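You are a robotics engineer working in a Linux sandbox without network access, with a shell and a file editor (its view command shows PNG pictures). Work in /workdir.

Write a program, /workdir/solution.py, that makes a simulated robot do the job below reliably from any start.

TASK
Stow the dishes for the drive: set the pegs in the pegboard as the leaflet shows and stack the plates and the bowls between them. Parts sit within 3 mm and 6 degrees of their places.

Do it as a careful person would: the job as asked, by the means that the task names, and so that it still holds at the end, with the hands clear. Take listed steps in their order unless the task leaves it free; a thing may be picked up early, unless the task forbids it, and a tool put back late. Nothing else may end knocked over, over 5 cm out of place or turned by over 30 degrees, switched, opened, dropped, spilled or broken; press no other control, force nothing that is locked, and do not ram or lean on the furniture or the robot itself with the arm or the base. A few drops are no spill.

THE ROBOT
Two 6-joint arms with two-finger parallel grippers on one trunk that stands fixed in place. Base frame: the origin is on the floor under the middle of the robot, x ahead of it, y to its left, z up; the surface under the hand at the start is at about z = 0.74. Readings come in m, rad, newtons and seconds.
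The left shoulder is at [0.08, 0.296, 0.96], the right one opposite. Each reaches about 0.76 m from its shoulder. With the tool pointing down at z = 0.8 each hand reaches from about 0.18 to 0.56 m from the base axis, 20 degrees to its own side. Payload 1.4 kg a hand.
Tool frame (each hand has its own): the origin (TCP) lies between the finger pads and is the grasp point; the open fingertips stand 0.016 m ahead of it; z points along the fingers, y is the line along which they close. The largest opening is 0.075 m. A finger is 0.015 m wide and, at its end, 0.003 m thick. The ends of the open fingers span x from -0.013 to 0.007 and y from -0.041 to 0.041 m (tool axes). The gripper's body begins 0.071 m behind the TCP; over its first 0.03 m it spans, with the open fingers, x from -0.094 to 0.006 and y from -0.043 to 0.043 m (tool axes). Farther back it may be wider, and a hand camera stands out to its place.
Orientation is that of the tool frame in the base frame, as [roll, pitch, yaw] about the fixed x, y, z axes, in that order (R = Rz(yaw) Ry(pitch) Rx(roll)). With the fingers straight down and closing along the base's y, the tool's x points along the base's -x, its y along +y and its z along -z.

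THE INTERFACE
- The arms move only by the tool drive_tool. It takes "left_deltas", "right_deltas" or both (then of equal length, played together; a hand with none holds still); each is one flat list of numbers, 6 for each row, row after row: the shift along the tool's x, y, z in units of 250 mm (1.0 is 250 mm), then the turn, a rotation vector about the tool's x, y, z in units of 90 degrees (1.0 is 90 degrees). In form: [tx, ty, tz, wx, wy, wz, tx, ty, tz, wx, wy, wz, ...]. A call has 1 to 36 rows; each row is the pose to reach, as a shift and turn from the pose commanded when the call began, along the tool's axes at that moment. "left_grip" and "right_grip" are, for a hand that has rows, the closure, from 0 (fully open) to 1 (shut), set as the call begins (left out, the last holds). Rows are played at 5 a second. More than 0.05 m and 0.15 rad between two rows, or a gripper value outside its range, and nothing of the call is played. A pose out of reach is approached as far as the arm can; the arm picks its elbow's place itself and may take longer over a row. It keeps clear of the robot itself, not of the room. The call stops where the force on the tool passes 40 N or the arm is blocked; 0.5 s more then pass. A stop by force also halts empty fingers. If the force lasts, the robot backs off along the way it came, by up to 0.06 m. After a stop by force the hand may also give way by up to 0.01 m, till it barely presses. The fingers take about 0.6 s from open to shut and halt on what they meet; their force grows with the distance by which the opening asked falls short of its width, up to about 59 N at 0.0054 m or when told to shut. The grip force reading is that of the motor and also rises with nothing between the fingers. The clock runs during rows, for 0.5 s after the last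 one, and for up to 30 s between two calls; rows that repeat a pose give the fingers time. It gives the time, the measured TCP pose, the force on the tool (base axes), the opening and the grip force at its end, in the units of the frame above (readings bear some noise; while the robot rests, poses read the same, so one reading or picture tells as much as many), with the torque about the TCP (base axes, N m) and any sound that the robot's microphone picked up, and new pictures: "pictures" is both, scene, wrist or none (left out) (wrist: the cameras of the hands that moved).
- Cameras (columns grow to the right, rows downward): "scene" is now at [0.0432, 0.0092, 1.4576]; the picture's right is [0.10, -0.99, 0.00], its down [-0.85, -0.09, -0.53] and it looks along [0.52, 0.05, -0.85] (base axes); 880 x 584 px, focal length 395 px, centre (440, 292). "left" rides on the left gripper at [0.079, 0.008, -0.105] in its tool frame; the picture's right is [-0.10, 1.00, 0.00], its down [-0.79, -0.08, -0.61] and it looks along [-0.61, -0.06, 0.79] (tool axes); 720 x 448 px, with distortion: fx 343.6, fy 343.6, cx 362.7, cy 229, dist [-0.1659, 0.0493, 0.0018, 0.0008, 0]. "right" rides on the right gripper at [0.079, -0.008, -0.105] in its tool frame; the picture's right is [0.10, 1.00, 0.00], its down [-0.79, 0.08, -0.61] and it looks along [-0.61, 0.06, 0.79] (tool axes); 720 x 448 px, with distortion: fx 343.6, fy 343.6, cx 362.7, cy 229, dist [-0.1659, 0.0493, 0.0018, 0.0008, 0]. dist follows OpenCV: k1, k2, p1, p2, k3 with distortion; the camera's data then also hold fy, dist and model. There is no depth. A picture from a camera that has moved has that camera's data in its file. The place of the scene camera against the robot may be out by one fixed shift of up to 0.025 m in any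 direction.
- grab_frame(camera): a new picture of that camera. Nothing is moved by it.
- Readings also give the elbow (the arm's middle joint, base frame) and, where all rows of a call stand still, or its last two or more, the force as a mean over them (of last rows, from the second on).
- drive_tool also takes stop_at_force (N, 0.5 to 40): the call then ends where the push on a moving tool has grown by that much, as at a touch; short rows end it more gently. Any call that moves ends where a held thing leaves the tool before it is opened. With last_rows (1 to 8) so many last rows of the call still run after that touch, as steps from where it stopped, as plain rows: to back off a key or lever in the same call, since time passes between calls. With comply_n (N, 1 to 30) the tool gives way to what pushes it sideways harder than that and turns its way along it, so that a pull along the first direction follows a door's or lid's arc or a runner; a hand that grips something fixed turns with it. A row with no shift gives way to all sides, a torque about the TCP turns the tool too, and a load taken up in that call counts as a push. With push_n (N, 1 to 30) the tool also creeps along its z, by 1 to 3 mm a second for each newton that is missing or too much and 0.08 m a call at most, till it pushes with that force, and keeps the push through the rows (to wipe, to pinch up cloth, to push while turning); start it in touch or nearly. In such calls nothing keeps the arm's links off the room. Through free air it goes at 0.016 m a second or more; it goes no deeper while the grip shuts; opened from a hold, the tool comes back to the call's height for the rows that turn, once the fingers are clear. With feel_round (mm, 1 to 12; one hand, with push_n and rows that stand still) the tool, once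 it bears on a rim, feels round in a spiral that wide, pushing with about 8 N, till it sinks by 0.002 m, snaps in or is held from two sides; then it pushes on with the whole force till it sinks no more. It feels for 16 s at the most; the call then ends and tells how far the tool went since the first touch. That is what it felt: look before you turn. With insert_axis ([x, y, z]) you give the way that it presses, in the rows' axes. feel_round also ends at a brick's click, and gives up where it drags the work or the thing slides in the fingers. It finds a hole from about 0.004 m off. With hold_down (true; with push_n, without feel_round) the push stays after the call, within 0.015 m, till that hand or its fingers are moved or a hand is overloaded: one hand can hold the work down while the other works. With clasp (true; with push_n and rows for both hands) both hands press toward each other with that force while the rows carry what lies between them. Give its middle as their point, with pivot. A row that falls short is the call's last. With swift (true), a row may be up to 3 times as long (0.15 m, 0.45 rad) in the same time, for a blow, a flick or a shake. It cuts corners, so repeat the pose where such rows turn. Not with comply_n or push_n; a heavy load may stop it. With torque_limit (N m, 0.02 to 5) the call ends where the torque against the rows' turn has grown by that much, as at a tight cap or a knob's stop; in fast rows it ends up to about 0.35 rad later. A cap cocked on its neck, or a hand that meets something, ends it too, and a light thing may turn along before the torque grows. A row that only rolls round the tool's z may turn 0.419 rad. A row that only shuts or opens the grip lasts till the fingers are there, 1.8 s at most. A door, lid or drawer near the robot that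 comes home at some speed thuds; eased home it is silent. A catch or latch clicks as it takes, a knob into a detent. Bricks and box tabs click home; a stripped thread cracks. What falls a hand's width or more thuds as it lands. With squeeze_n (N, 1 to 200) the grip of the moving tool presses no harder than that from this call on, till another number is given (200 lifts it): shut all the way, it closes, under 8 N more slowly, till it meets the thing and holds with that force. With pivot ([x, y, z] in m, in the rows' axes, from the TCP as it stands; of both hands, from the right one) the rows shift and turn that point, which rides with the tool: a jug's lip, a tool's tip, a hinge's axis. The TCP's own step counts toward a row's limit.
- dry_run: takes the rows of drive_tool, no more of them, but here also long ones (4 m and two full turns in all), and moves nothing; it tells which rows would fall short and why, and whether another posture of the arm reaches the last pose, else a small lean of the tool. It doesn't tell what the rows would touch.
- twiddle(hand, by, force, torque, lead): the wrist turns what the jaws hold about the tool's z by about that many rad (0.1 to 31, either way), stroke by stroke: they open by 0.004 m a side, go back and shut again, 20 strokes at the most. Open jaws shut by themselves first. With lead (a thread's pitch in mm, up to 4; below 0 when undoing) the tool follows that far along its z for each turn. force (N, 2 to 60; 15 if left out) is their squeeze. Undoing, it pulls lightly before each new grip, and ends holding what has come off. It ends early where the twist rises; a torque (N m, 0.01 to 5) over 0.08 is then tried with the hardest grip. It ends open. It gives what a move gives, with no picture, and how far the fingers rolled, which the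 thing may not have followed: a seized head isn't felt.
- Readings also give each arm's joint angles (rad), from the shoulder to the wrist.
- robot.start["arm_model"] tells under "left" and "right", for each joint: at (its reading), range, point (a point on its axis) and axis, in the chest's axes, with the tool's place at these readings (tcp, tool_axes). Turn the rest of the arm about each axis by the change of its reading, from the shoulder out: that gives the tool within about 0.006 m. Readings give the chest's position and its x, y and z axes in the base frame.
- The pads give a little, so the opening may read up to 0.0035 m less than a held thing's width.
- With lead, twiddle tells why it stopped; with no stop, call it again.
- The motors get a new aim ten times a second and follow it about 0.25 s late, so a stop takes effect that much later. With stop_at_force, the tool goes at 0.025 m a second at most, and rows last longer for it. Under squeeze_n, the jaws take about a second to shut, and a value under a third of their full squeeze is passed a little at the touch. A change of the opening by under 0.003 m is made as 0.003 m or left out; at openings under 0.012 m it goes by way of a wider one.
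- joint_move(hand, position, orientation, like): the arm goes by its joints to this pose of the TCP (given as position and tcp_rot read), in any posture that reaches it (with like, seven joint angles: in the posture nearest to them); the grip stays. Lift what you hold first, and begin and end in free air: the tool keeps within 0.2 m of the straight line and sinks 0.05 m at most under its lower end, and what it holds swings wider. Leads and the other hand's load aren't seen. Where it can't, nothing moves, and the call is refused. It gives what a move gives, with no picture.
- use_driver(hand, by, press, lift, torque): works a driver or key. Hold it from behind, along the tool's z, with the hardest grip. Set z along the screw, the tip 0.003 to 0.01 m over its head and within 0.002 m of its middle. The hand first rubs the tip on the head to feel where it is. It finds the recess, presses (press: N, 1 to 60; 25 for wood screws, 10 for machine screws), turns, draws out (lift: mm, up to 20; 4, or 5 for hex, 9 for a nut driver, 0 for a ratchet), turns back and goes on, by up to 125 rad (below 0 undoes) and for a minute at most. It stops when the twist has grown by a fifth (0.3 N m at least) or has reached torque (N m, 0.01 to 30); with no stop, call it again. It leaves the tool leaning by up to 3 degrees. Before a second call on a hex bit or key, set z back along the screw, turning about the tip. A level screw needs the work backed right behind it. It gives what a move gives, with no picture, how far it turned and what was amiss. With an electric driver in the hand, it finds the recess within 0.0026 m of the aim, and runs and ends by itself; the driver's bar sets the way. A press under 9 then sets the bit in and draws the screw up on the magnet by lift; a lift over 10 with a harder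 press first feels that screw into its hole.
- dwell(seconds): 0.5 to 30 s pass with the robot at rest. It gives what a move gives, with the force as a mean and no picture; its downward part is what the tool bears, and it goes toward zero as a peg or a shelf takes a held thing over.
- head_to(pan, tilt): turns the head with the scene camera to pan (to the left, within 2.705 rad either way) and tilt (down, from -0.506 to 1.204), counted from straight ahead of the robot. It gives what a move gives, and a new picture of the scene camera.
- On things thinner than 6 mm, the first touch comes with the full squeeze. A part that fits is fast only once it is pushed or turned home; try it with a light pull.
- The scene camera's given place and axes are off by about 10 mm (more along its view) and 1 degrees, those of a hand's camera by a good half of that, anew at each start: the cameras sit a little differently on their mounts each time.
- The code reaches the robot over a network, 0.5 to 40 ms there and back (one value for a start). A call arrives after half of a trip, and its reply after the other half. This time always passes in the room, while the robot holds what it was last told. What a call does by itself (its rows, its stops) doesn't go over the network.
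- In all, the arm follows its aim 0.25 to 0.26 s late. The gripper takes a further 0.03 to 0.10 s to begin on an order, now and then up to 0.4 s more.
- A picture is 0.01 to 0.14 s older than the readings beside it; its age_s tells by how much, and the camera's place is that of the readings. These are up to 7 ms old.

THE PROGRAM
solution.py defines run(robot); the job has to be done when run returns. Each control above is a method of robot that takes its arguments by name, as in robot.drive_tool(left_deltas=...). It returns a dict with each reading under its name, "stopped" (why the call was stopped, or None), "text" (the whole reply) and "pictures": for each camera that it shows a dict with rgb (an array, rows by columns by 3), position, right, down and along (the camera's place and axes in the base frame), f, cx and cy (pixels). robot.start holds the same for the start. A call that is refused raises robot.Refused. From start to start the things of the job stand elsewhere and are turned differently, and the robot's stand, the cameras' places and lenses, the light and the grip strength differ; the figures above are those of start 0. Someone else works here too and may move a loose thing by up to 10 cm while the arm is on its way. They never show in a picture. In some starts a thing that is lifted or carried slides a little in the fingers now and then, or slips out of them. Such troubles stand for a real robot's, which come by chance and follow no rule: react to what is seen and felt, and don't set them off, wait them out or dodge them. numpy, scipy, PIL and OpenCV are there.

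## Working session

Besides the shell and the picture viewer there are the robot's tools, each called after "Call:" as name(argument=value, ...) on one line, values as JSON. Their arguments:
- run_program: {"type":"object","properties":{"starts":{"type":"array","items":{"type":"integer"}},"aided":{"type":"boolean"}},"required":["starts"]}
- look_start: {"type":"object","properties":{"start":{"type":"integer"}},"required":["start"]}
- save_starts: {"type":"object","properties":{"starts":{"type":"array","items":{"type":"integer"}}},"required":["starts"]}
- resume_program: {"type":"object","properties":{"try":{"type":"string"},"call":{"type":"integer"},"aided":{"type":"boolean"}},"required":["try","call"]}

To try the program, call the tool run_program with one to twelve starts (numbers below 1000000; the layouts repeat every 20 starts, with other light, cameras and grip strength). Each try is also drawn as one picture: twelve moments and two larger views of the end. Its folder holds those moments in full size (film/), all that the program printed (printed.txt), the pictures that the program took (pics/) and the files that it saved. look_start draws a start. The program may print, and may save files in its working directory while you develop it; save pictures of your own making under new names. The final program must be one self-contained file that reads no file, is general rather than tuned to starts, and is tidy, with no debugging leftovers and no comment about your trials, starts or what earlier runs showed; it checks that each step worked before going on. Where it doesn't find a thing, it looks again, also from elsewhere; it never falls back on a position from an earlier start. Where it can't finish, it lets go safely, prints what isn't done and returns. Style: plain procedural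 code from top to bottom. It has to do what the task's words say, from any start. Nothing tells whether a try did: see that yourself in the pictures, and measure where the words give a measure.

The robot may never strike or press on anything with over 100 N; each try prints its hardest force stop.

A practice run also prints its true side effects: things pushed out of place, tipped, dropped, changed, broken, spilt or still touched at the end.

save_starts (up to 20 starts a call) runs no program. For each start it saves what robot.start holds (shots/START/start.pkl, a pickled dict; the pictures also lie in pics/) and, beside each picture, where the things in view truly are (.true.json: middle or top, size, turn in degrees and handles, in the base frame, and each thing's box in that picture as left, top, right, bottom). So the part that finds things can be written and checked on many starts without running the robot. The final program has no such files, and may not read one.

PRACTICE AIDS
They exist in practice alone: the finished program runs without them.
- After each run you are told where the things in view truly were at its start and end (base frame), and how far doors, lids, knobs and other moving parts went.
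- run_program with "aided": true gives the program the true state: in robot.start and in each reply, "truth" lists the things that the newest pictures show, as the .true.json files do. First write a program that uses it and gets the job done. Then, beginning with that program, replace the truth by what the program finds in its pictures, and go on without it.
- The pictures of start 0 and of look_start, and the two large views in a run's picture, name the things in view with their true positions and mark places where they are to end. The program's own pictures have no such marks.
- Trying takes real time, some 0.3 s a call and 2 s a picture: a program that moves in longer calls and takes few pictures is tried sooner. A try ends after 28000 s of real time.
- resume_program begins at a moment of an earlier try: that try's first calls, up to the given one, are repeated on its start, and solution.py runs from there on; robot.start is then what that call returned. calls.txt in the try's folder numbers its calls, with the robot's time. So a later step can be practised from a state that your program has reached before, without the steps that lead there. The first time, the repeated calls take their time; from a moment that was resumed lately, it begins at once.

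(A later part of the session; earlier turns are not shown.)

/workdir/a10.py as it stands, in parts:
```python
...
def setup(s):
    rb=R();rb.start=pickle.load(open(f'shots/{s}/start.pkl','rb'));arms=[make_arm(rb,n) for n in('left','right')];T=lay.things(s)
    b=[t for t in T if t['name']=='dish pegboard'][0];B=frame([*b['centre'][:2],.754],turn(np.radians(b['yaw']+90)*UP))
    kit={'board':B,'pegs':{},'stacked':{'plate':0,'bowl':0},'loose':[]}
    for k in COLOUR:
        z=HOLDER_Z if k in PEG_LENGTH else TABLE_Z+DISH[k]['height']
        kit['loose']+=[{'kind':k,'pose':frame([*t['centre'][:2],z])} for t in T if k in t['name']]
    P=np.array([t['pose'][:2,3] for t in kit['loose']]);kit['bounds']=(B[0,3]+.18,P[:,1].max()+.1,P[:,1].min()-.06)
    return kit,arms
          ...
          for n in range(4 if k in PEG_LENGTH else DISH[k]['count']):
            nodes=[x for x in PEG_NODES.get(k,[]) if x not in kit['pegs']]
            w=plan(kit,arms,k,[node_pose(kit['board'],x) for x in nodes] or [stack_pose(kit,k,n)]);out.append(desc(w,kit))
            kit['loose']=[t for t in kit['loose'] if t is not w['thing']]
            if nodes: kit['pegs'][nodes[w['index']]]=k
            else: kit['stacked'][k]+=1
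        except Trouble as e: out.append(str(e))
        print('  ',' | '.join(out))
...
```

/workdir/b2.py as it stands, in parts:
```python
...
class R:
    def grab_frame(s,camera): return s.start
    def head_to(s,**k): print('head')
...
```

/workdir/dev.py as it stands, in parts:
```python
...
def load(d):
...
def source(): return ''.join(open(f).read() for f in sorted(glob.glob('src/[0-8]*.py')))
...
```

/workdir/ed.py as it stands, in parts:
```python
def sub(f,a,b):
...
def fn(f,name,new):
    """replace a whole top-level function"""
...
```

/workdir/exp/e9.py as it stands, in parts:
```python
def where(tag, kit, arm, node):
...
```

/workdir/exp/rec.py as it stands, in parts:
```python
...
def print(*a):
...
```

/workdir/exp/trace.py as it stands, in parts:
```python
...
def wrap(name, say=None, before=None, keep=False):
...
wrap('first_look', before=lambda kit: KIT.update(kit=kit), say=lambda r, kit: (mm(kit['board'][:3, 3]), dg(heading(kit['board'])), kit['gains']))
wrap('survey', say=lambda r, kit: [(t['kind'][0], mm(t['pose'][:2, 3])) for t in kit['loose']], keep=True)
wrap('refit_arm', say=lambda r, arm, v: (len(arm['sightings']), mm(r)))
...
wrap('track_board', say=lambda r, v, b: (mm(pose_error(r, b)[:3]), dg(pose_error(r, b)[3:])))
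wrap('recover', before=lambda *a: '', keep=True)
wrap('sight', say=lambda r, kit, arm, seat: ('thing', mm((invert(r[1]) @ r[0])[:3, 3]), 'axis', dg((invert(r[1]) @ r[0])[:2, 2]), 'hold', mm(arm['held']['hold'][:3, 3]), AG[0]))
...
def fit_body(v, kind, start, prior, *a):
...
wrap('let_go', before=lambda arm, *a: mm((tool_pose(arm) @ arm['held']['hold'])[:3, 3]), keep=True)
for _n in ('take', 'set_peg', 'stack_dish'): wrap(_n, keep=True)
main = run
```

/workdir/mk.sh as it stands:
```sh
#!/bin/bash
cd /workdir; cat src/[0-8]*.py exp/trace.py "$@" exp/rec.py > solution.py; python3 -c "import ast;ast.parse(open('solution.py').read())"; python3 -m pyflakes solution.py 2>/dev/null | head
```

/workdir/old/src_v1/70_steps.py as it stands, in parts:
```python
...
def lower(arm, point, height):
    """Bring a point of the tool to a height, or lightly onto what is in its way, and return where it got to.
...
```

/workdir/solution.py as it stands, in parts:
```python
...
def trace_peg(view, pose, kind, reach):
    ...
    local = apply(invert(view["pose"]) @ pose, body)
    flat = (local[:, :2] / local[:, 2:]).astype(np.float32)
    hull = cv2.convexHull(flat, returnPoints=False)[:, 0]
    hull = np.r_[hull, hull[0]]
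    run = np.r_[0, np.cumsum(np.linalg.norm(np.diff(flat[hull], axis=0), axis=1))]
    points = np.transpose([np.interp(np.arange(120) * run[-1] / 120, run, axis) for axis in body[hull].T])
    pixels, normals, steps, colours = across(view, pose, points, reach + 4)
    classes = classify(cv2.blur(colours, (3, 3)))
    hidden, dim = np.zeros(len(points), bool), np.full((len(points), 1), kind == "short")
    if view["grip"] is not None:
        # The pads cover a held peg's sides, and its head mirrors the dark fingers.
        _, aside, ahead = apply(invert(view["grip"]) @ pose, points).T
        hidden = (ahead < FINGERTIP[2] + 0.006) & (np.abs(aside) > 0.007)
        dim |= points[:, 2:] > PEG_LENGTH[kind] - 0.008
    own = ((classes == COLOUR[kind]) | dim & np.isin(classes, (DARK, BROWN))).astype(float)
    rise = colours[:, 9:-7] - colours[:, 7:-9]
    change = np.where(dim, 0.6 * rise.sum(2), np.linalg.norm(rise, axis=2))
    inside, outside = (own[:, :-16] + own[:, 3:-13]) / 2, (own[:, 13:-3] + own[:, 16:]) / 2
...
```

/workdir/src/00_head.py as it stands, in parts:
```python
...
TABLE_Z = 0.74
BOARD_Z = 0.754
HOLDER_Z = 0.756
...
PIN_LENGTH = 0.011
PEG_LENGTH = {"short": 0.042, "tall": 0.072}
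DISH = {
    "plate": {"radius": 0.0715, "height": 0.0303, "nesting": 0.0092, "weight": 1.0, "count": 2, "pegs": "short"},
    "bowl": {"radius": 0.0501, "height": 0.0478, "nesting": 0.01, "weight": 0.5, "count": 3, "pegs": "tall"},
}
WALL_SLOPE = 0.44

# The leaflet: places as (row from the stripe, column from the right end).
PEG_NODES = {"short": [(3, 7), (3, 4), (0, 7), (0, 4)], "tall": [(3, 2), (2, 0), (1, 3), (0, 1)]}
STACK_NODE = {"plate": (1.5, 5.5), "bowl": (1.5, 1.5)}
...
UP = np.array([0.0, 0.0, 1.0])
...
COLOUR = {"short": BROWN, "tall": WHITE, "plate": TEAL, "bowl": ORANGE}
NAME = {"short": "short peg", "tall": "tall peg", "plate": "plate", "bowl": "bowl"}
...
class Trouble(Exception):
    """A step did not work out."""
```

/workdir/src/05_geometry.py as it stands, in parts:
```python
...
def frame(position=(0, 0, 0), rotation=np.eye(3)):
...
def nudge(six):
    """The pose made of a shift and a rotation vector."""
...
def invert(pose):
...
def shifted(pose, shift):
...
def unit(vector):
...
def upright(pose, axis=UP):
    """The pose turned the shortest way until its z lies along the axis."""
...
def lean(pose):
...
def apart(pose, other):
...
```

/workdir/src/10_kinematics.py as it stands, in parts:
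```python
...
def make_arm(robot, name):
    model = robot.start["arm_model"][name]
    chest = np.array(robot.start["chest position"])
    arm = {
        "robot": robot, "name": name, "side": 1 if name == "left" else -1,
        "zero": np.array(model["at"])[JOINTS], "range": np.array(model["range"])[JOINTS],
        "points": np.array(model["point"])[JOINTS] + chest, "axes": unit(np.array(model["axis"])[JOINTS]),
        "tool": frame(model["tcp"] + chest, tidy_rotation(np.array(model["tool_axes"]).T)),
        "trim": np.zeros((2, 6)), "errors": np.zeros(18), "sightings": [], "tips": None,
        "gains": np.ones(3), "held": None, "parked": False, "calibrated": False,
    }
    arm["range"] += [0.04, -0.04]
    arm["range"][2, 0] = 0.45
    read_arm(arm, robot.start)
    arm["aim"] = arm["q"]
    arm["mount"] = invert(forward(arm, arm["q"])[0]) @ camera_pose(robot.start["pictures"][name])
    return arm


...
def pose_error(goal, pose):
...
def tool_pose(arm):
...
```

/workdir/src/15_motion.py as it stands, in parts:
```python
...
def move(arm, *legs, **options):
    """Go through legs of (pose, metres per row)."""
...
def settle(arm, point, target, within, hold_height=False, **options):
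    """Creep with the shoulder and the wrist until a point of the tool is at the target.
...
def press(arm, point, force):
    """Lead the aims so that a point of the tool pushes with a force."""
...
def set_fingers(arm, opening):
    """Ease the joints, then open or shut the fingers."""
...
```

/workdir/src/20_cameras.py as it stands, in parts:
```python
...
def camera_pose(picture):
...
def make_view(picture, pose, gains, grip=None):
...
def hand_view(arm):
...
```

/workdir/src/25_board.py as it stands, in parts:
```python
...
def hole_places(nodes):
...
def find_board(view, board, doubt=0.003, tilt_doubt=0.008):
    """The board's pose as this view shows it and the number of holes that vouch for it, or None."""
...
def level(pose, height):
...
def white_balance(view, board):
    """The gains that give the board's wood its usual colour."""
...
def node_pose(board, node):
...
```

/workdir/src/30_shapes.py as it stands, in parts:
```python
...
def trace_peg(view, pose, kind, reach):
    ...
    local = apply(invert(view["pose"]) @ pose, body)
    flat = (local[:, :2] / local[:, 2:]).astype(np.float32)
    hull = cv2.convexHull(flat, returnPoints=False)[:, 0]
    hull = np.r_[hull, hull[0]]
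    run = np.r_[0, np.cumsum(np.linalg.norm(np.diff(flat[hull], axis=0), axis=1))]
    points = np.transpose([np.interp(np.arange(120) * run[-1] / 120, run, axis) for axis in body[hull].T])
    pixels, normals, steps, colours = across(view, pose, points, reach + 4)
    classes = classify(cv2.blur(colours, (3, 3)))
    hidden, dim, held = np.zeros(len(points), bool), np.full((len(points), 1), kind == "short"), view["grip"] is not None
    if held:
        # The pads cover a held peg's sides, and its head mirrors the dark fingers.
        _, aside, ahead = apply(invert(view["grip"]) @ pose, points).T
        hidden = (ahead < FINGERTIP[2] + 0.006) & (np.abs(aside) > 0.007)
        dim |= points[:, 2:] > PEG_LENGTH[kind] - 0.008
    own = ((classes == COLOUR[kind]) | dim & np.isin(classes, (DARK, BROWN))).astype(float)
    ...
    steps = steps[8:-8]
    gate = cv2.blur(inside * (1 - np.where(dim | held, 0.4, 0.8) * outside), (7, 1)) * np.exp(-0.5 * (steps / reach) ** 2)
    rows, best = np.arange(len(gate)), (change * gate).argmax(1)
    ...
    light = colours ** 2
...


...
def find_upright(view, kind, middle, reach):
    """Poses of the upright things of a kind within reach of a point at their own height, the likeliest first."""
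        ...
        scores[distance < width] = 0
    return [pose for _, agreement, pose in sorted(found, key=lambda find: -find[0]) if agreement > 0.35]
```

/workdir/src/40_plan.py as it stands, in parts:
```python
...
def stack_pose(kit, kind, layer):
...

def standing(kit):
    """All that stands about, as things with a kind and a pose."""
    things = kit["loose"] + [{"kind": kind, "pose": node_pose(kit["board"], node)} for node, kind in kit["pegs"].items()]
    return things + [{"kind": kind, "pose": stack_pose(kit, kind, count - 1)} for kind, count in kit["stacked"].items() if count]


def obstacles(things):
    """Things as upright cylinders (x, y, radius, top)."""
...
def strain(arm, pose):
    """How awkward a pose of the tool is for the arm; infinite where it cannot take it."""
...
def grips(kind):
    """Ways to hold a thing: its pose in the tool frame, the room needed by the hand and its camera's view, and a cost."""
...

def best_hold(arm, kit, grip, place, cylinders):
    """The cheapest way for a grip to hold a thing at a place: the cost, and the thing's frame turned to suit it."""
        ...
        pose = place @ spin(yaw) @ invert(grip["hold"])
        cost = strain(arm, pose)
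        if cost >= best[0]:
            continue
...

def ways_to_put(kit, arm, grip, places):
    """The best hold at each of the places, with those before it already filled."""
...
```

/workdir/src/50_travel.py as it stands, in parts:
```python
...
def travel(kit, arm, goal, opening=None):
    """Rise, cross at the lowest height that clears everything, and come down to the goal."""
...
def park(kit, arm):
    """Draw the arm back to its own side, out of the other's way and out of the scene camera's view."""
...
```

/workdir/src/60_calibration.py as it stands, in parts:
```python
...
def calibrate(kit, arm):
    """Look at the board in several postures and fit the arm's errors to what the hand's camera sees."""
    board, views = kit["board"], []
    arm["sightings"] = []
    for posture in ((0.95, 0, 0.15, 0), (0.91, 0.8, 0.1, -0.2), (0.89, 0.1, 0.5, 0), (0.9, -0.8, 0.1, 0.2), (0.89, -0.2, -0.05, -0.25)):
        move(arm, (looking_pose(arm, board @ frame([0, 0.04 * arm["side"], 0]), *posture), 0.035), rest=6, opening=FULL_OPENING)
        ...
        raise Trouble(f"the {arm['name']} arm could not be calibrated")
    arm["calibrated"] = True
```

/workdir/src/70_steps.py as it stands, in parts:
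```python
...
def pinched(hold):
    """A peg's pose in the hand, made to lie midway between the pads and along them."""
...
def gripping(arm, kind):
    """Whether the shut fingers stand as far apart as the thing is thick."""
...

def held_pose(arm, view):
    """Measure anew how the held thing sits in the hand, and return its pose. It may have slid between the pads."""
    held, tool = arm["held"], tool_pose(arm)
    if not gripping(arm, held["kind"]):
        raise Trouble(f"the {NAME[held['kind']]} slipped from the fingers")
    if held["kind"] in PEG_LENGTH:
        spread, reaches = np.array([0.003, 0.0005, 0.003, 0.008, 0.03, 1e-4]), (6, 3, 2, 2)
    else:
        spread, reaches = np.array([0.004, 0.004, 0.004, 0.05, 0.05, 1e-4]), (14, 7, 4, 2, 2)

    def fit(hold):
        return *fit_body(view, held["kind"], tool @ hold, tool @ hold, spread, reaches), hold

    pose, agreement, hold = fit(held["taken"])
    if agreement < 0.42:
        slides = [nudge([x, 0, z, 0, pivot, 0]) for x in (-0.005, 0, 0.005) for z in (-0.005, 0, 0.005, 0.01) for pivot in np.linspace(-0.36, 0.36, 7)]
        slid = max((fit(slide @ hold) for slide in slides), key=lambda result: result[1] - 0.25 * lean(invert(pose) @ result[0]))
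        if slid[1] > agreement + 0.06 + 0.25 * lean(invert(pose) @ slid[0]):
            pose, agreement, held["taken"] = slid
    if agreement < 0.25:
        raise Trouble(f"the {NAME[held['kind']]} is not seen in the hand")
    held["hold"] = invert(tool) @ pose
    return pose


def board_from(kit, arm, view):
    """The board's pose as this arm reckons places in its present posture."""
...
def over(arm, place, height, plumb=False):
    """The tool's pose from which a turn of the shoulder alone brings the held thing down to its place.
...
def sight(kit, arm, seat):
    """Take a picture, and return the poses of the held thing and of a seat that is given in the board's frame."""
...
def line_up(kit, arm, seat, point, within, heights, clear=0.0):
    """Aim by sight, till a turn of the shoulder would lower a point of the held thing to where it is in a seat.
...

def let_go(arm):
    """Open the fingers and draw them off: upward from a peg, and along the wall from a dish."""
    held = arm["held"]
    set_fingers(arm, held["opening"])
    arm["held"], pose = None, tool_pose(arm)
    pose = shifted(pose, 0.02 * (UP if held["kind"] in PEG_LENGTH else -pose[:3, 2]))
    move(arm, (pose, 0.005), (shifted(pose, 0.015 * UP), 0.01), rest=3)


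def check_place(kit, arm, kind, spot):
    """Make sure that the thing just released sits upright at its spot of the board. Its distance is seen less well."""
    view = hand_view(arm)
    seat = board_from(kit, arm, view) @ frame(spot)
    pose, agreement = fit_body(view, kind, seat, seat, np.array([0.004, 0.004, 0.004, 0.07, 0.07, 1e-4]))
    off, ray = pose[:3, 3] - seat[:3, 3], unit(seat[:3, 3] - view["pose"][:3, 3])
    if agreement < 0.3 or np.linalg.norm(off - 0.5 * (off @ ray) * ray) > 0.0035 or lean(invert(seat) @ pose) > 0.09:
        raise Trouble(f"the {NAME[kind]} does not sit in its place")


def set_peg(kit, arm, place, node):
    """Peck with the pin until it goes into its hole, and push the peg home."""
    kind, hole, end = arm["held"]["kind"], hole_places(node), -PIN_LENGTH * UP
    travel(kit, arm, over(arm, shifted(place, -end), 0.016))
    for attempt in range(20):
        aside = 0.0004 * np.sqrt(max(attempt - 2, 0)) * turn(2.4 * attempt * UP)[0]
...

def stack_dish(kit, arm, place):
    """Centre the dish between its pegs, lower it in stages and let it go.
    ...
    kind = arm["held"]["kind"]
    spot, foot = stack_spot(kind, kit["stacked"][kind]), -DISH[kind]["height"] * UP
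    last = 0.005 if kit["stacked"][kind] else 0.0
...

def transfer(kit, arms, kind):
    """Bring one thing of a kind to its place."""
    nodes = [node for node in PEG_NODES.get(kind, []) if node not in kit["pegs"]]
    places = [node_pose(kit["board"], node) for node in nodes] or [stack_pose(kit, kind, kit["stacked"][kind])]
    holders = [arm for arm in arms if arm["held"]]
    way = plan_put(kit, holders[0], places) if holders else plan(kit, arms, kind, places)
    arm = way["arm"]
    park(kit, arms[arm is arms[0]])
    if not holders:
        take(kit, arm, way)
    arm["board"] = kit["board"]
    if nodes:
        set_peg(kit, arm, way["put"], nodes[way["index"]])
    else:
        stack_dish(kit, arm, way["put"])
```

```bash
cd /workdir; cp -r src old/src_v4; cat > tmp/x.py <<'E'
from ed import *
sub('30','''    hidden, dim, held = np.zeros(len(points), bool), np.full((len(points), 1), kind == "short"), view["grip"] is not None
    if held:''','''    hidden, dim = np.zeros(len(points), bool), np.full((len(points), 1), kind == "short")
    if view["grip"] is not None:''')
sub('30','np.where(dim | held, 0.4, 0.8) * outside','0.4 * outside')
fn('25','node_pose','')
fn('40','stack_spot','''
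def free_spots(kit, kind):
    """Where things of a kind are still to go, in the board's frame; dishes from the bottom up."""
    if kind in PEG_LENGTH:
        spots = hole_places(PEG_NODES[kind])
    else:
        heights = DISH[kind]["height"] + DISH[kind]["nesting"] * np.arange(DISH[kind]["count"])
        spots = hole_places(STACK_NODE[kind]) + np.outer(heights, UP)
    return [spot for spot in map(tuple, spots) if spot not in kit["placed"]]
''')
fn('40','stack_pose','')
fn('40','standing','''
def standing(kit):
    """All that stands about, as things with a kind and a pose."""
    return kit["loose"] + [{"kind": kind, "pose": kit["board"] @ frame(spot)} for spot, kind in kit["placed"].items()]
''')
sub('40','''        cost = strain(arm, pose)
        if cost >= best[0]:''','''        cost = strain(arm, pose) + 2 * sum(alike(pose, failed) for failed in arm["failed"])
        if cost >= best[0]:''')
sub('40','''def best_hold(''','''def alike(pose, other):
    return apart(pose, other) < 0.025 and np.linalg.norm(pose_error(pose, other)[3:]) < 0.25


def best_hold(''')
fn('40','ways_to_put','''
def ways_to_put(kit, arm, grip, spots):
    """The best hold at each of the spots, with those before it already filled."""
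    places = [kit["board"] @ frame(spot) for spot in spots]
    things = [thing for thing in standing(kit) if all(apart(thing["pose"], place) > 0.015 for place in places)]
    things += [{"kind": grip["kind"], "pose": place} for place in places]
    return [best_hold(arm, kit, grip, place, obstacles(things[:p - len(places)])) for p, place in enumerate(places)]
''')
fn('40','plan','''
def plan(kit, arms, kind, spots):
    """Share the loose things of a kind among the spots, and return the first transfer."""
    things, ways = [thing for thing in kit["loose"] if thing["kind"] == kind], {}
    in_the_way = [([thing], [spot]) for thing in things for spot in spots if apart(thing["pose"], kit["board"] @ frame(spot)) < 0.015]
    things, spots = in_the_way[0] if in_the_way else (things, spots)
    others = [obstacles(other for other in standing(kit) if other is not thing) for thing in things]
    for arm in arms:
        for grip in grips(kind):
            takes = [best_hold(arm, kit, grip, thing["pose"], cylinders) for thing, cylinders in zip(things, others)]
            for p, (put_cost, put) in enumerate(ways_to_put(kit, arm, grip, spots)):
                for t, (take_cost, take) in enumerate(takes):
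                    cost = min(grip["cost"] + take_cost + put_cost + 0.5 * arm["parked"], 100)
                    if (t, p) not in ways or cost < ways[t, p]["cost"]:
                        ways[t, p] = {"cost": cost, "arm": arm, "grip": grip, "thing": things[t], "take": take, "put": put, "spot": spots[p]}
    orders = permutations(range(max(len(things), len(spots))))
    shares = [[ways[t, p] for p, t in enumerate(order) if (t, p) in ways] for order in orders]
    share = [way for way in min(shares, key=lambda share: sum(way["cost"] for way in share)) if way["cost"] < 100]
    if not share:
        raise Trouble(f"no {NAME[kind]} was found within reach")
    return share[0]
''')
fn('40','plan_put','''
def plan_put(kit, arm, spots):
    """Where and how to put the thing that the arm already holds."""
    (_, put), spot = min(((ways_to_put(kit, arm, arm["held"], [spot])[0], spot) for spot in spots), key=lambda option: option[0][0])
    if put is None:
        raise Trouble(f"the {NAME[arm['held']['kind']]} cannot be brought to its place")
    return {"arm": arm, "put": put, "spot": spot}
''')
sub('10','''"held": None, "parked": False, "calibrated": False,''','''"held": None, "parked": False, "failed": [],''')
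sub('60','''    arm["calibrated"] = True\n''','')
sub('60','''    arm["sightings"] = []
''','''    arm["sightings"], arm["tips"] = [], None
''')
E
PYTHONPATH=. python3 tmp/x.py
cat > src/55_survey.py <<'E'
# ---------------------------------------------------------------- the survey

def scene_views(kit):
    """Views of the scene camera: first as the head stands, then with the head turned this way and that."""
    robot = kit["robot"]
    pan, tilt = robot.start["head pan, tilt"]
    for aside, down in ((None, None), (0.3, -0.1), (-0.3, -0.1), (0, -0.3), (0, 0)):
        if aside is not None:
            robot.head_to(pan=pan + aside, tilt=tilt + down)
        picture = robot.grab_frame(camera="scene")["pictures"]["scene"]
        yield make_view(picture, camera_pose(picture) @ kit["scene_fix"], kit["gains"])


def first_look(kit):
    """Find the board, and correct the scene camera's colours and its pose so that the board lies level on the table."""
    for view in scene_views(kit):
        seen, count = find_board(view, frame([0.55, 0.05, BOARD_Z]), 0.05, 0.02)
        if count >= 29:
            kit["board"] = level(seen, BOARD_Z)
            kit["scene_fix"] = kit["scene_fix"] @ invert(view["pose"]) @ kit["board"] @ invert(seen) @ view["pose"]
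            kit["gains"] = kit["gains"] * white_balance(view, seen)
            return
    raise Trouble("the pegboard was not found")


def find_loose(kit, view, kind):
    """The things of a kind that stand in the holder or on the table."""
    if kind in PEG_LENGTH:
        found = find_upright(view, kind, np.r_[kit["board"][:2, 3] - [0.14, 0], HOLDER_Z], (0.23, 0.35))
    else:
        found = find_upright(view, kind, np.r_[kit["board"][:2, 3] - [0.08, 0], TABLE_Z + DISH[kind]["height"]], (0.3, 0.56))
    placed = [kit["board"] @ frame(spot) for spot, other in kit["placed"].items() if other == kind]
    return [{"kind": kind, "pose": pose} for pose in found if all(apart(pose, other) > 0.025 for other in placed)]


def survey(kit, arms):
    """Find the board and the things that are neither in their places nor in a hand."""
    held = [arm["held"]["kind"] for arm in arms if arm["held"]]
    wanted = {kind: len(free_spots(kit, kind)) - held.count(kind) for kind in COLOUR}
    kit["loose"] = []
    for view in scene_views(kit):
        seen, count = find_board(view, kit["board"], 0.01, 0.003)
        if count >= 8 and apart(seen, kit["board"]) > 0.006:
            kit["board"] = level(seen, BOARD_Z)
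        found = [thing for kind in COLOUR for thing in find_loose(kit, view, kind)[:wanted[kind]]]
        kit["loose"] = max(kit["loose"], found, key=len)
        if len(found) == sum(wanted.values()):
            break
    sides = [kit["board"][1, 3] + way for way in (0.25, -0.25)] + [thing["pose"][1, 3] for thing in kit["loose"]]
    kit["bounds"] = kit["board"][0, 3] + 0.18, max(sides) + 0.1, min(sides) - 0.06


E
cat > tmp/x.py <<'E'
from ed import *
fn('70','held_pose','''
def held_pose(arm, view):
    """Measure anew how the held thing sits in the hand, and return its pose. It may have slid between the pads."""
    held, tool = arm["held"], tool_pose(arm)
    if not gripping(arm, held["kind"]):
        raise Trouble(f"the {NAME[held['kind']]} slipped from the fingers")
    if held["kind"] in PEG_LENGTH:
        spread, reaches, enough = np.array([0.003, 0.0005, 0.003, 0.008, 0.03, 1e-4]), (6, 3, 2, 2), 0.25
    else:
        spread, reaches, enough = np.array([0.004, 0.004, 0.004, 0.05, 0.05, 1e-4]), (14, 7, 4, 2, 2), 0.42

    def fit(slide):
        start = tool @ nudge(slide) @ held["taken"]
        pose, agreement = fit_body(view, held["kind"], start, start, spread, reaches)
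        return agreement - 0.06 * any(slide) - 0.25 * lean(invert(tool @ held["taken"]) @ pose), agreement, slide, pose

    best = max(map(fit, {(0,) * 6, held["slide"]}))
    if best[1] < enough:
        slides = {(x, 0, z, 0, pivot, 0) for x in (-0.005, 0, 0.005) for z in (-0.005, 0, 0.005, 0.01) for pivot in 0.12 * np.arange(-3, 4)}
        best = max(map(fit, slides))
    _, agreement, held["slide"], pose = best
    if agreement < 0.25:
        raise Trouble(f"the {NAME[held['kind']]} is not seen in the hand")
    held["hold"] = invert(tool) @ pose
    return pose
''')
fn('70','take','''
def grasp(arm, grip, place, higher=0.0):
    """Come down on a thing that stands at a place, and shut the fingers on it."""
    kind, goal = grip["kind"], place @ invert(grip["hold"]) @ frame(-higher * UP)
    move(arm, (shifted(goal, (0.035 if kind in PEG_LENGTH else 0.025) * UP), 0.006), (goal, 0.007))
    settle(arm, np.zeros(3), goal[:3, 3], 0.0012)
    set_fingers(arm, 0.0)
    if not gripping(arm, kind):
        raise Trouble(f"the {NAME[kind]} was missed")
    hold = invert(tool_pose(arm)) @ place
    hold = pinched(hold) if kind in PEG_LENGTH else hold
    arm["held"] = {**grip, "grip": grip, "hold": hold, "taken": hold, "slide": (0,) * 6, "origin": place}


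def take(kit, arm, way):
    """Find the thing with the hand's camera, and grip it."""
    grip, kind, place = way["grip"], way["grip"]["kind"], way["take"]
    reach, rise = (0.016, 0.045) if kind in PEG_LENGTH else (0.04, 0.035)
    for _ in range(3):
        travel(kit, arm, shifted(place @ invert(grip["hold"]), rise * UP), grip["opening"])
        found = find_upright(hand_view(arm), kind, place[:3, 3], (reach, reach))
        if not found:
            raise Trouble(f"the {NAME[kind]} is not where it was")
        shift = found[0][:3, 3] - place[:3, 3]
        place = shifted(place, shift)
        if np.linalg.norm(shift) < 0.012:
            break
    grasp(arm, grip, place)
    kit["loose"] = [thing for thing in kit["loose"] if thing is not way["thing"]]
    move(arm, (shifted(tool_pose(arm), 0.02 * UP), 0.005), rest=0)
''')
fn('70','let_go','''
def let_go(arm):
    """Open the fingers and draw them off: upward from a peg, and along the wall from a dish."""
    held = arm["held"]
    set_fingers(arm, held["opening"])
    pose = tool_pose(arm)
    pose = shifted(pose, 0.02 * (UP if held["kind"] in PEG_LENGTH else -pose[:3, 2]))
    move(arm, (pose, 0.005), (shifted(pose, 0.015 * UP), 0.01), rest=3)
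''')
fn('70','check_place','''
def check_place(kit, arm, kind, spot):
    """Look at a thing just released. Returns its pose, and its distance or lean from its spot in parts of the tolerance."""
    loose = 0.001 if kind in PEG_LENGTH else 0.004
    for rise in (0, 0.02, 0.03):
        if rise:
            move(arm, (shifted(tool_pose(arm), rise * UP), 0.01), rest=3)
        view = hand_view(arm)
        seat = board_from(kit, arm, view) @ frame(spot)
        pose, agreement = fit_body(view, kind, seat, seat, np.array([loose, loose, 0.004, 0.07, 0.07, 1e-4]))
        fault = max(np.linalg.norm(pose[:3, 3] - seat[:3, 3]) / TOLERANCE[0], lean(invert(seat) @ pose) / TOLERANCE[1])
        if agreement > 0.4 and (rise or fault < 0.7):
            return pose, fault
    raise Trouble(f"the {NAME[kind]} is not seen in its place")
''')
fn('70','set_peg','''
def set_peg(kit, arm, place, hole):
    """Peck with the pin until it goes into its hole, and push the peg home.

    The picture is least sure along its line of sight, so a pin that lands on the board is tried again along that line.
    """
    end, error = -PIN_LENGTH * UP, 0.0
    travel(kit, arm, over(arm, shifted(place, -end), 0.016))
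    ray = (invert(kit["board"]) @ tool_pose(arm) @ arm["mount"])[:3, 3] - hole
    along = unit(ray * [1, 1, 0])
    for farther, aside in 0.0013 * np.array([(0, 0), (0, 0), (1, 0), (-1, 0), (0, 1), (0, -1), (2, 0), (-2, 0), (3, 0), (-3, 0)]):
        aim = hole + (error + farther) * along + aside * np.cross(UP, along)
        pin, mouth = line_up(kit, arm, frame(aim - end), end, 0.0008, (0.002, 0.014), 0.016)
        if lower(arm, pin, mouth[2] - 0.008, tries=3, touching=True) < mouth[2] - 0.0035:
            settle(arm, pin, mouth + end - 0.003 * UP, 0.001, tries=1, touching=True)
        thing, seat = sight(kit, arm, frame(hole))
        if 0.002 < thing[2, 3] - seat[2, 3] < 0.008:
            press(arm, pin, -4 * UP)
            thing, seat = sight(kit, arm, frame(hole))
        if thing[2, 3] - seat[2, 3] < 0.003 and apart(thing, seat) < 0.004:
            return
        if abs(thing[2, 3] - seat[2, 3] - PIN_LENGTH) < 0.003:
            error = (thing[2, 3] - seat[2, 3] - PIN_LENGTH) * (ray @ along) / ray[2]
        lower(arm, pin, seat[2, 3] + 0.008)
    raise Trouble(f"the {NAME[arm['held']['kind']]} did not go into its hole")
''')
fn('70','stack_dish','''
def drop_height(kind, spot):
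    """A dish that goes into another is held just so much higher that the outer finger can open over the lower rim."""
    return 0.005 if kind in DISH and spot[2] > DISH[kind]["height"] + 0.005 else 0.0


def stack_dish(kit, arm, place, spot):
    """Centre the dish between its pegs and lower it in stages."""
    kind = arm["held"]["kind"]
    first, last = max(PEG_LENGTH[DISH[kind]["pegs"]] + 0.02 - spot[2], 0.03), drop_height(kind, spot)
    travel(kit, arm, over(arm, place, first, plumb=True))
    held_pose(arm, hand_view(arm))
    move(arm, (over(arm, place, first, plumb=True), 0.004), rest=3)
    for height, within, slack in ((first, 0.003, 0.006), ((first + last) / 2, 0.002, 0.004)):
        seat = invert(kit["board"]) @ over(arm, place, height, plumb=True) @ arm["held"]["hold"]
        line_up(kit, arm, frame(spot + height * UP, seat[:3, :3]), np.zeros(3), within, (-slack, slack))
    tip, target = line_up(kit, arm, frame(spot + last * UP), -DISH[kind]["height"] * UP, 0.0008, (-0.001, 0.004))
    if not last:
        lower(arm, tip, target[2] - 0.002, tries=2, touching=True)
''')
fn('70','transfer','''
def transfer(kit, arms, kind):
    """Bring one thing of a kind to its place. If it does not sit well there, lift it and put it again."""
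    spots = free_spots(kit, kind) if kind in PEG_LENGTH else free_spots(kit, kind)[:1]
    holders = [arm for arm in arms if arm["held"]]
    way = plan_put(kit, holders[0], spots) if holders else plan(kit, arms, kind, spots)
    arm, place, spot = way["arm"], way["put"], way["spot"]
    park(kit, arms[arm is arms[0]])
    if not holders:
        take(kit, arm, way)
    arm["board"], grip = kit["board"], arm["held"]["grip"]
    for good_enough in (0.7, 0.8, np.inf):
        (set_peg if kind in PEG_LENGTH else stack_dish)(kit, arm, place, np.array(spot))
        let_go(arm)
        pose, kit["faults"][spot] = check_place(kit, arm, kind, spot)
        kit["placed"][spot] = kind
        if kit["faults"][spot] < good_enough:
            return
        grasp(arm, grip, frame(pose[:3, 3], upright(place, pose[:3, 2])[:3, :3]), drop_height(kind, spot))
        del kit["placed"][spot]
        move(arm, (shifted(tool_pose(arm), 0.02 * UP), 0.005), rest=0)
''')
sub('00','''WALL_SLOPE = 0.44
''','''WALL_SLOPE = 0.44
TOLERANCE = (0.003, np.radians(6))
''')
E
PYTHONPATH=. python3 tmp/x.py
cat > src/80_run.py <<'E'
# ---------------------------------------------------------------- the job

def prepare(kit, arms):
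    """Find the board and calibrate both arms against it."""
    first_look(kit)
    board = kit["board"]
    for arm in arms:
        calibrate(kit, arm)
        park(kit, arm)
    survey(kit, arms)
    if apart(board, kit["board"]) > 0.006:
        raise Trouble("the board moved while the arms were calibrated")
    kit["ready"] = True


def draw_back(kit, arms):
    """Park both arms, keeping hold of what is still in the fingers."""
    for arm in arms:
        if arm["held"] and not gripping(arm, arm["held"]["kind"]):
            arm["held"] = None
        if not arm["held"] and arm["opening"] < 0.025:
            set_fingers(arm, 0.034)
        park(kit, arm)


def put_back(kit, arm):
    """Set the held thing down where it was taken from."""
    origin = arm["held"]["origin"]
    travel(kit, arm, over(arm, origin, 0.025))
    lower(arm, arm["held"]["hold"][:3, 3], origin[2, 3] - 0.002, touching=True)
    let_go(arm)


def work(kit, arms):
    draw_back(kit, arms)
    if kit["ready"]:
        survey(kit, arms)
    else:
        prepare(kit, arms)
    for kind in COLOUR:
        while free_spots(kit, kind):
            transfer(kit, arms, kind)


def run(robot):
    arms = [make_arm(robot, "left"), make_arm(robot, "right")]
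    kit = {"robot": robot, "scene_fix": np.eye(4), "gains": np.ones(3), "ready": False, "loose": [], "placed": {}, "faults": {}}
    for _ in range(10):
        try:
            work(kit, arms)
            break
        except (Trouble, robot.Refused) as trouble:
            print("Trouble:", trouble)
            for arm in arms:
                arm["failed"] += [] if arm["parked"] else [tool_pose(arm)]
    for arm in arms:
        for step in (put_back, park):
            try:
                if arm["held"] or step is park:
                    step(kit, arm)
            except (Trouble, robot.Refused) as trouble:
                print("Trouble:", trouble)
    for kind in COLOUR:
        if free_spots(kit, kind):
            print(f"Not done: {len(free_spots(kit, kind))} x {NAME[kind]} not placed")
    for spot, kind in kit["placed"].items():
        if kit["faults"][spot] > 1:
            print(f"Not done: a {NAME[kind]} does not sit well")
E
python3 - <<'E'
s=open('/workdir/exp/trace.py').read()
s=s.replace("wrap('survey', say=lambda r, kit:","wrap('survey', say=lambda r, kit, arms:").replace("wrap('recover'","wrap('draw_back'")
s=s.replace("('take', 'set_peg', 'stack_dish')","('take', 'set_peg', 'stack_dish', 'grasp')")
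s=s.replace("main = run","""wrap('check_place', say=lambda r, *a: 'fault %.2f' % r[1])
_run, _draw_back = run, draw_back
def main(robot):
    _run(robot)
    robot.grab_frame(camera='scene')
""")
open('/workdir/exp/trace.py','w').write(s)
E
./mk.sh; tail -5 src/70_steps.py; cat res.py
```

```text
        grasp(arm, grip, frame(pose[:3, 3], upright(place, pose[:3, 2])[:3, :3]), drop_height(kind, spot))
        del kit["placed"][spot]
        move(arm, (shifted(tool_pose(arm), 0.02 * UP), 0.005), rest=0)


# usage: res.py RUN N  -> writes exp/resume.py to go on from the N-th 'transfer' note of that run
import sys,base64
from dev import *
log,notes=pickle.load(open(f'runs/{sys.argv[1]}/log.pkl','rb'));d=[n for n in notes if n[1]=='transfer'][int(sys.argv[2])]
open('exp/resume.py','w').write('''
STATE = __import__("pickle").loads(__import__("base64").b64decode(%r))
def main(robot):
    kit, arms = STATE['kit'], STATE['arms']; kit['robot'] = robot
    for arm in arms: arm['robot'] = robot; read_arm(arm, robot.start) if arm['name'] + '_position' in robot.start else None
    KIT.update(kit=kit, arms=arms)
    work(kit, arms)
'''%base64.b64encode(pickle.dumps(d[2])))
print('call',d[0],log[d[0]][0])
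```

```bash
cd /workdir; cat > tmp/x.py <<'E'
from ed import *
sub('70','"slide": (0,) * 6, "origin": place}','"slide": (0,) * 6, "origin": place, "higher": higher}')
sub('70','''0.03), drop_height(kind, spot)
''','''0.03), drop_height(kind, spot) - arm["held"]["higher"]
''')
E
PYTHONPATH=. python3 tmp/x.py; python3 - <<'E'
s=open('/workdir/a10.py').read()
s=s.replace("'pegs':{},'stacked':{'plate':0,'bowl':0},","'placed':{},")
s=s.replace("""            nodes=[x for x in PEG_NODES.get(k,[]) if x not in kit['pegs']]
            w=plan(kit,arms,k,[node_pose(kit['board'],x) for x in nodes] or [stack_pose(kit,k,n)]);""","""            w=plan(kit,arms,k,free_spots(kit,k)[:9 if k in PEG_LENGTH else 1]);""")
s=s.replace("""            if nodes: kit['pegs'][nodes[w['index']]]=k
            else: kit['stacked'][k]+=1
""","""            kit['placed'][w['spot']]=k
""")
open('/workdir/a10.py','w').write(s)
E
python3 a10.py 18 5; ./mk.sh; cat > surveytest.py <<'E'
import sys
from dev import *
import lay
exec(source())
class Rb:
    def __init__(s,p,st): s.p=p;s.start=st;s.n=0
    def grab_frame(s,camera): return {'pictures':{'scene':s.p}}
    def head_to(s,**k): s.n+=1
for run in sorted(sum([glob.glob('runs/'+a+'_start*') for a in sys.argv[1:]],[])):
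    log,notes=pickle.load(open(run+'/log.pkl','rb'))
    r=[r for n,kw,r in log[1:] if 'scene' in r['pictures']][0];p=r['pictures']['scene'];p['rgb']=cv2.imdecode(p['png'],1)
    kit={'robot':Rb(p,log[0][2]),'scene_fix':np.eye(4),'gains':np.ones(3),'placed':{}}
    first_look(kit);survey(kit,[]);T=r['truth']
    b=[t for t in T if 'pegboard' in t['name']][0];off=kit['board'][:2,3]-b['centre'][:2]
    e=[min(np.linalg.norm(t['pose'][:2,3]-off-x['centre'][:2]) for x in T if t['kind'] in x['name']) for t in kit['loose']]
    v=next(scene_views(kit))
    print(run[5:],kit['robot'].n,len(kit['loose']),[len(find_loose(kit,v,k)) for k in COLOUR],np.round(1000*np.array(e)).astype(int).tolist())
E
python3 surveytest.py 018 019
```

```text
start 18
   l t10 4 y54 c2 e2.5 y0 c80 e1.5 | l t20 6 y-126 c0 e2.2 y-8 c77 e1.6 | l t5 2 y54 c5 e2.6 y0 c53 e2.0 | l t5 2 y-45 c5 e2.5 y-17 c62 e1.8
   l t20 2 y-72 c60 e2.7 y-17 c49 e1.3 | l t25 0 y-72 c16 e2.3 y-35 c46 e1.4 | l t10 0 y-36 c7 e2.3 y0 c11 e1.6 | r t25 0 y72 c101 e1.5 y46 c35 e1.4
   l t9 1 y-22 c29 e1.8 y-66 c9 e2.4 | l t9 1 y103 c149 e2.7 y41 c9 e2.3
   l t9 1 y-13 c34 e1.9 y5 c8 e1.6 | r t9 1 y-13 c76 e1.6 y-12 c7 e1.3 | l t18 1 y-9 c155 e1.4 y9 c9 e1.9
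3.009265184402466
start 5
   l t50 4 y-18 c5 e2.4 y2 c42 e1.2 | l t50 3 y-18 c6 e2.5 y-6 c42 e1.2 | l t25 1 y-9 c3 e2.0 y1 c33 e1.3 | l t25 1 y-9 c3 e1.8 y-16 c18 e1.4
   l t55 4 y-18 c6 e2.4 y-16 c32 e1.3 | l t50 3 y-36 c11 e2.2 y-25 c27 e1.3 | l t35 1 y-9 c61 e2.2 y-16 c11 e1.3 | l t29 0 y-27 c93 e2.0 y-25 c22 e1.3
   l t9 2 y85 c182 e2.1 y69 c9 e1.6 | l t18 3 y89 c48 e1.3 y64 c5 e1.7
   l t9 2 y-4 c33 e1.3 y60 c9 e1.4 | l t26 4 y-103 c9 e1.1 y-56 c9 e1.3 | r t35 6 y55 c161 e2.0 y93 c4 e1.1
2.4999845027923584
018_start0 0 13 [4, 8, 2, 3] [0, 1, 0, 1, 1, 0, 1, 1, 1, 1, 0, 0, 0]
018_start1 0 13 [5, 8, 2, 3] [1, 0, 1, 1, 1, 0, 1, 1, 1, 1, 0, 1, 1]
018_start13 0 13 [4, 8, 2, 3] [1, 1, 1, 1, 0, 1, 1, 1, 0, 1, 0, 1, 1]
018_start16 0 13 [5, 8, 2, 3] [1, 1, 1, 0, 1, 0, 2, 2, 2, 2, 1, 2, 1]
018_start19 0 13 [4, 8, 2, 3] [5, 4, 4, 4, 4, 4, 4, 4, 5, 4, 6, 8, 5]
018_start2 0 13 [4, 7, 2, 3] [1, 0, 1, 1, 1, 0, 1, 1, 1, 2, 1, 2, 1]
018_start3 0 13 [4, 8, 2, 3] [2, 2, 1, 2, 2, 2, 2, 2, 1, 1, 4, 4, 3]
018_start5 0 13 [4, 8, 2, 3] [2, 1, 1, 1, 2, 1, 2, 1, 2, 2, 2, 2, 2]
019_start11 0 13 [5, 8, 2, 3] [1, 1, 0, 1, 1, 2, 1, 1, 2, 1, 1, 2, 1]
019_start12 0 13 [7, 8, 2, 3] [2, 3, 2, 3, 3, 2, 3, 2, 3, 3, 3, 1, 4]
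019_start14 0 13 [4, 8, 2, 3] [1, 0, 1, 0, 1, 1, 1, 1, 1, 1, 1, 1, 1]
019_start15 0 13 [4, 8, 2, 3] [2, 1, 1, 2, 2, 1, 1, 2, 2, 3, 2, 1, 3]
019_start17 0 13 [5, 7, 2, 3] [3, 3, 3, 2, 3, 2, 2, 3, 4, 4, 4, 5, 3]
019_start18 0 13 [4, 8, 2, 3] [4, 4, 3, 4, 4, 3, 3, 5, 6, 6, 6, 9, 5]
019_start4 0 13 [6, 8, 2, 3] [3, 4, 3, 3, 3, 4, 3, 3, 5, 5, 5, 5, 4]
019_start5 0 13 [4, 8, 2, 3] [2, 1, 1, 1, 2, 1, 2, 1, 2, 2, 2, 2, 2]
019_start6 0 13 [5, 9, 2, 3] [1, 1, 0, 1, 1, 1, 1, 1, 2, 2, 2, 1, 1]
019_start7 0 13 [5, 8, 2, 3] [1, 0, 1, 1, 0, 1, 1, 0, 0, 1, 1, 1, 0]
019_start8 0 13 [4, 8, 2, 3] [1, 1, 2, 1, 1, 1, 1, 0, 1, 1, 1, 1, 1]
019_start9 0 13 [6, 7, 2, 3] [2, 2, 2, 1, 2, 2, 2, 2, 2, 2, 3, 3, 4]
```

```bash
cd /workdir; cat > surveytest2.py <<'E'
import sys
from dev import *
exec(source().replace('    return [pose for _, agreement, pose in sorted(found','    LAST[:] = found\n    return [pose for _, agreement, pose in sorted(found'))
LAST=[]
class Rb:
    def __init__(s,p,st): s.p=p;s.start=st;s.n=0
    def grab_frame(s,camera): return {'pictures':{'scene':s.p}}
    def head_to(s,**k): s.n+=1
A={}
for run in sorted(sum([glob.glob('runs/'+a+'_start*') for a in sys.argv[1:]],[])):
    log,notes=pickle.load(open(run+'/log.pkl','rb'))
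    r=[r for n,kw,r in log[1:] if 'scene' in r['pictures']][0];p=r['pictures']['scene'];p['rgb']=cv2.imdecode(p['png'],1)
    kit={'robot':Rb(p,log[0][2]),'scene_fix':np.eye(4),'gains':np.ones(3),'placed':{}}
    first_look(kit);T=r['truth'];v=next(scene_views(kit))
    b=[t for t in T if 'pegboard' in t['name']][0];off=kit['board'][:2,3]-b['centre'][:2]
    for k in COLOUR:
        find_loose(kit,v,k)
        for s,a,P in LAST:
            d=min(np.linalg.norm(P[:2,3]-off-x['centre'][:2]) for x in T if k in x['name'])
            A.setdefault((k,d<.012),[]).append((s-a,a,s,d*1000))
for k,v in sorted(A.items()): v=np.array(v);print(k,len(v),'min',v.min(0).round(2),'med',np.median(v,0).round(2),'max',v.max(0).round(2))
E
python3 surveytest2.py 018 019
```

```text
('bowl', np.False_) 1 min [  0.42   0.06   0.48 184.92] med [  0.42   0.06   0.48 184.92] max [  0.42   0.06   0.48 184.92]
('bowl', np.True_) 60 min [0.69 0.63 1.46 0.18] med [1.   0.84 1.81 1.94] max [1.   1.   2.   8.93]
('plate', np.True_) 40 min [0.96 0.88 1.85 0.45] med [1.   0.98 1.98 1.68] max [1.   1.   2.   6.12]
('short', np.False_) 149 min [ 0.44  0.    0.56 77.86] med [  0.73   0.17   0.88 166.28] max [  0.93   0.52   1.27 272.31]
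('short', np.True_) 80 min [1.   0.47 1.47 0.08] med [1.   0.89 1.89 1.25] max [1.  1.  2.  5.1]
('tall', np.False_) 85 min [ 0.43  0.02  0.47 12.09] med [  0.45   0.31   0.93 160.64] max [  0.8    0.81   1.28 327.8 ]
('tall', np.True_) 120 min [0.45 0.57 1.02 0.07] med [1.   0.93 1.93 2.32] max [ 1.    1.    2.   11.92]
```

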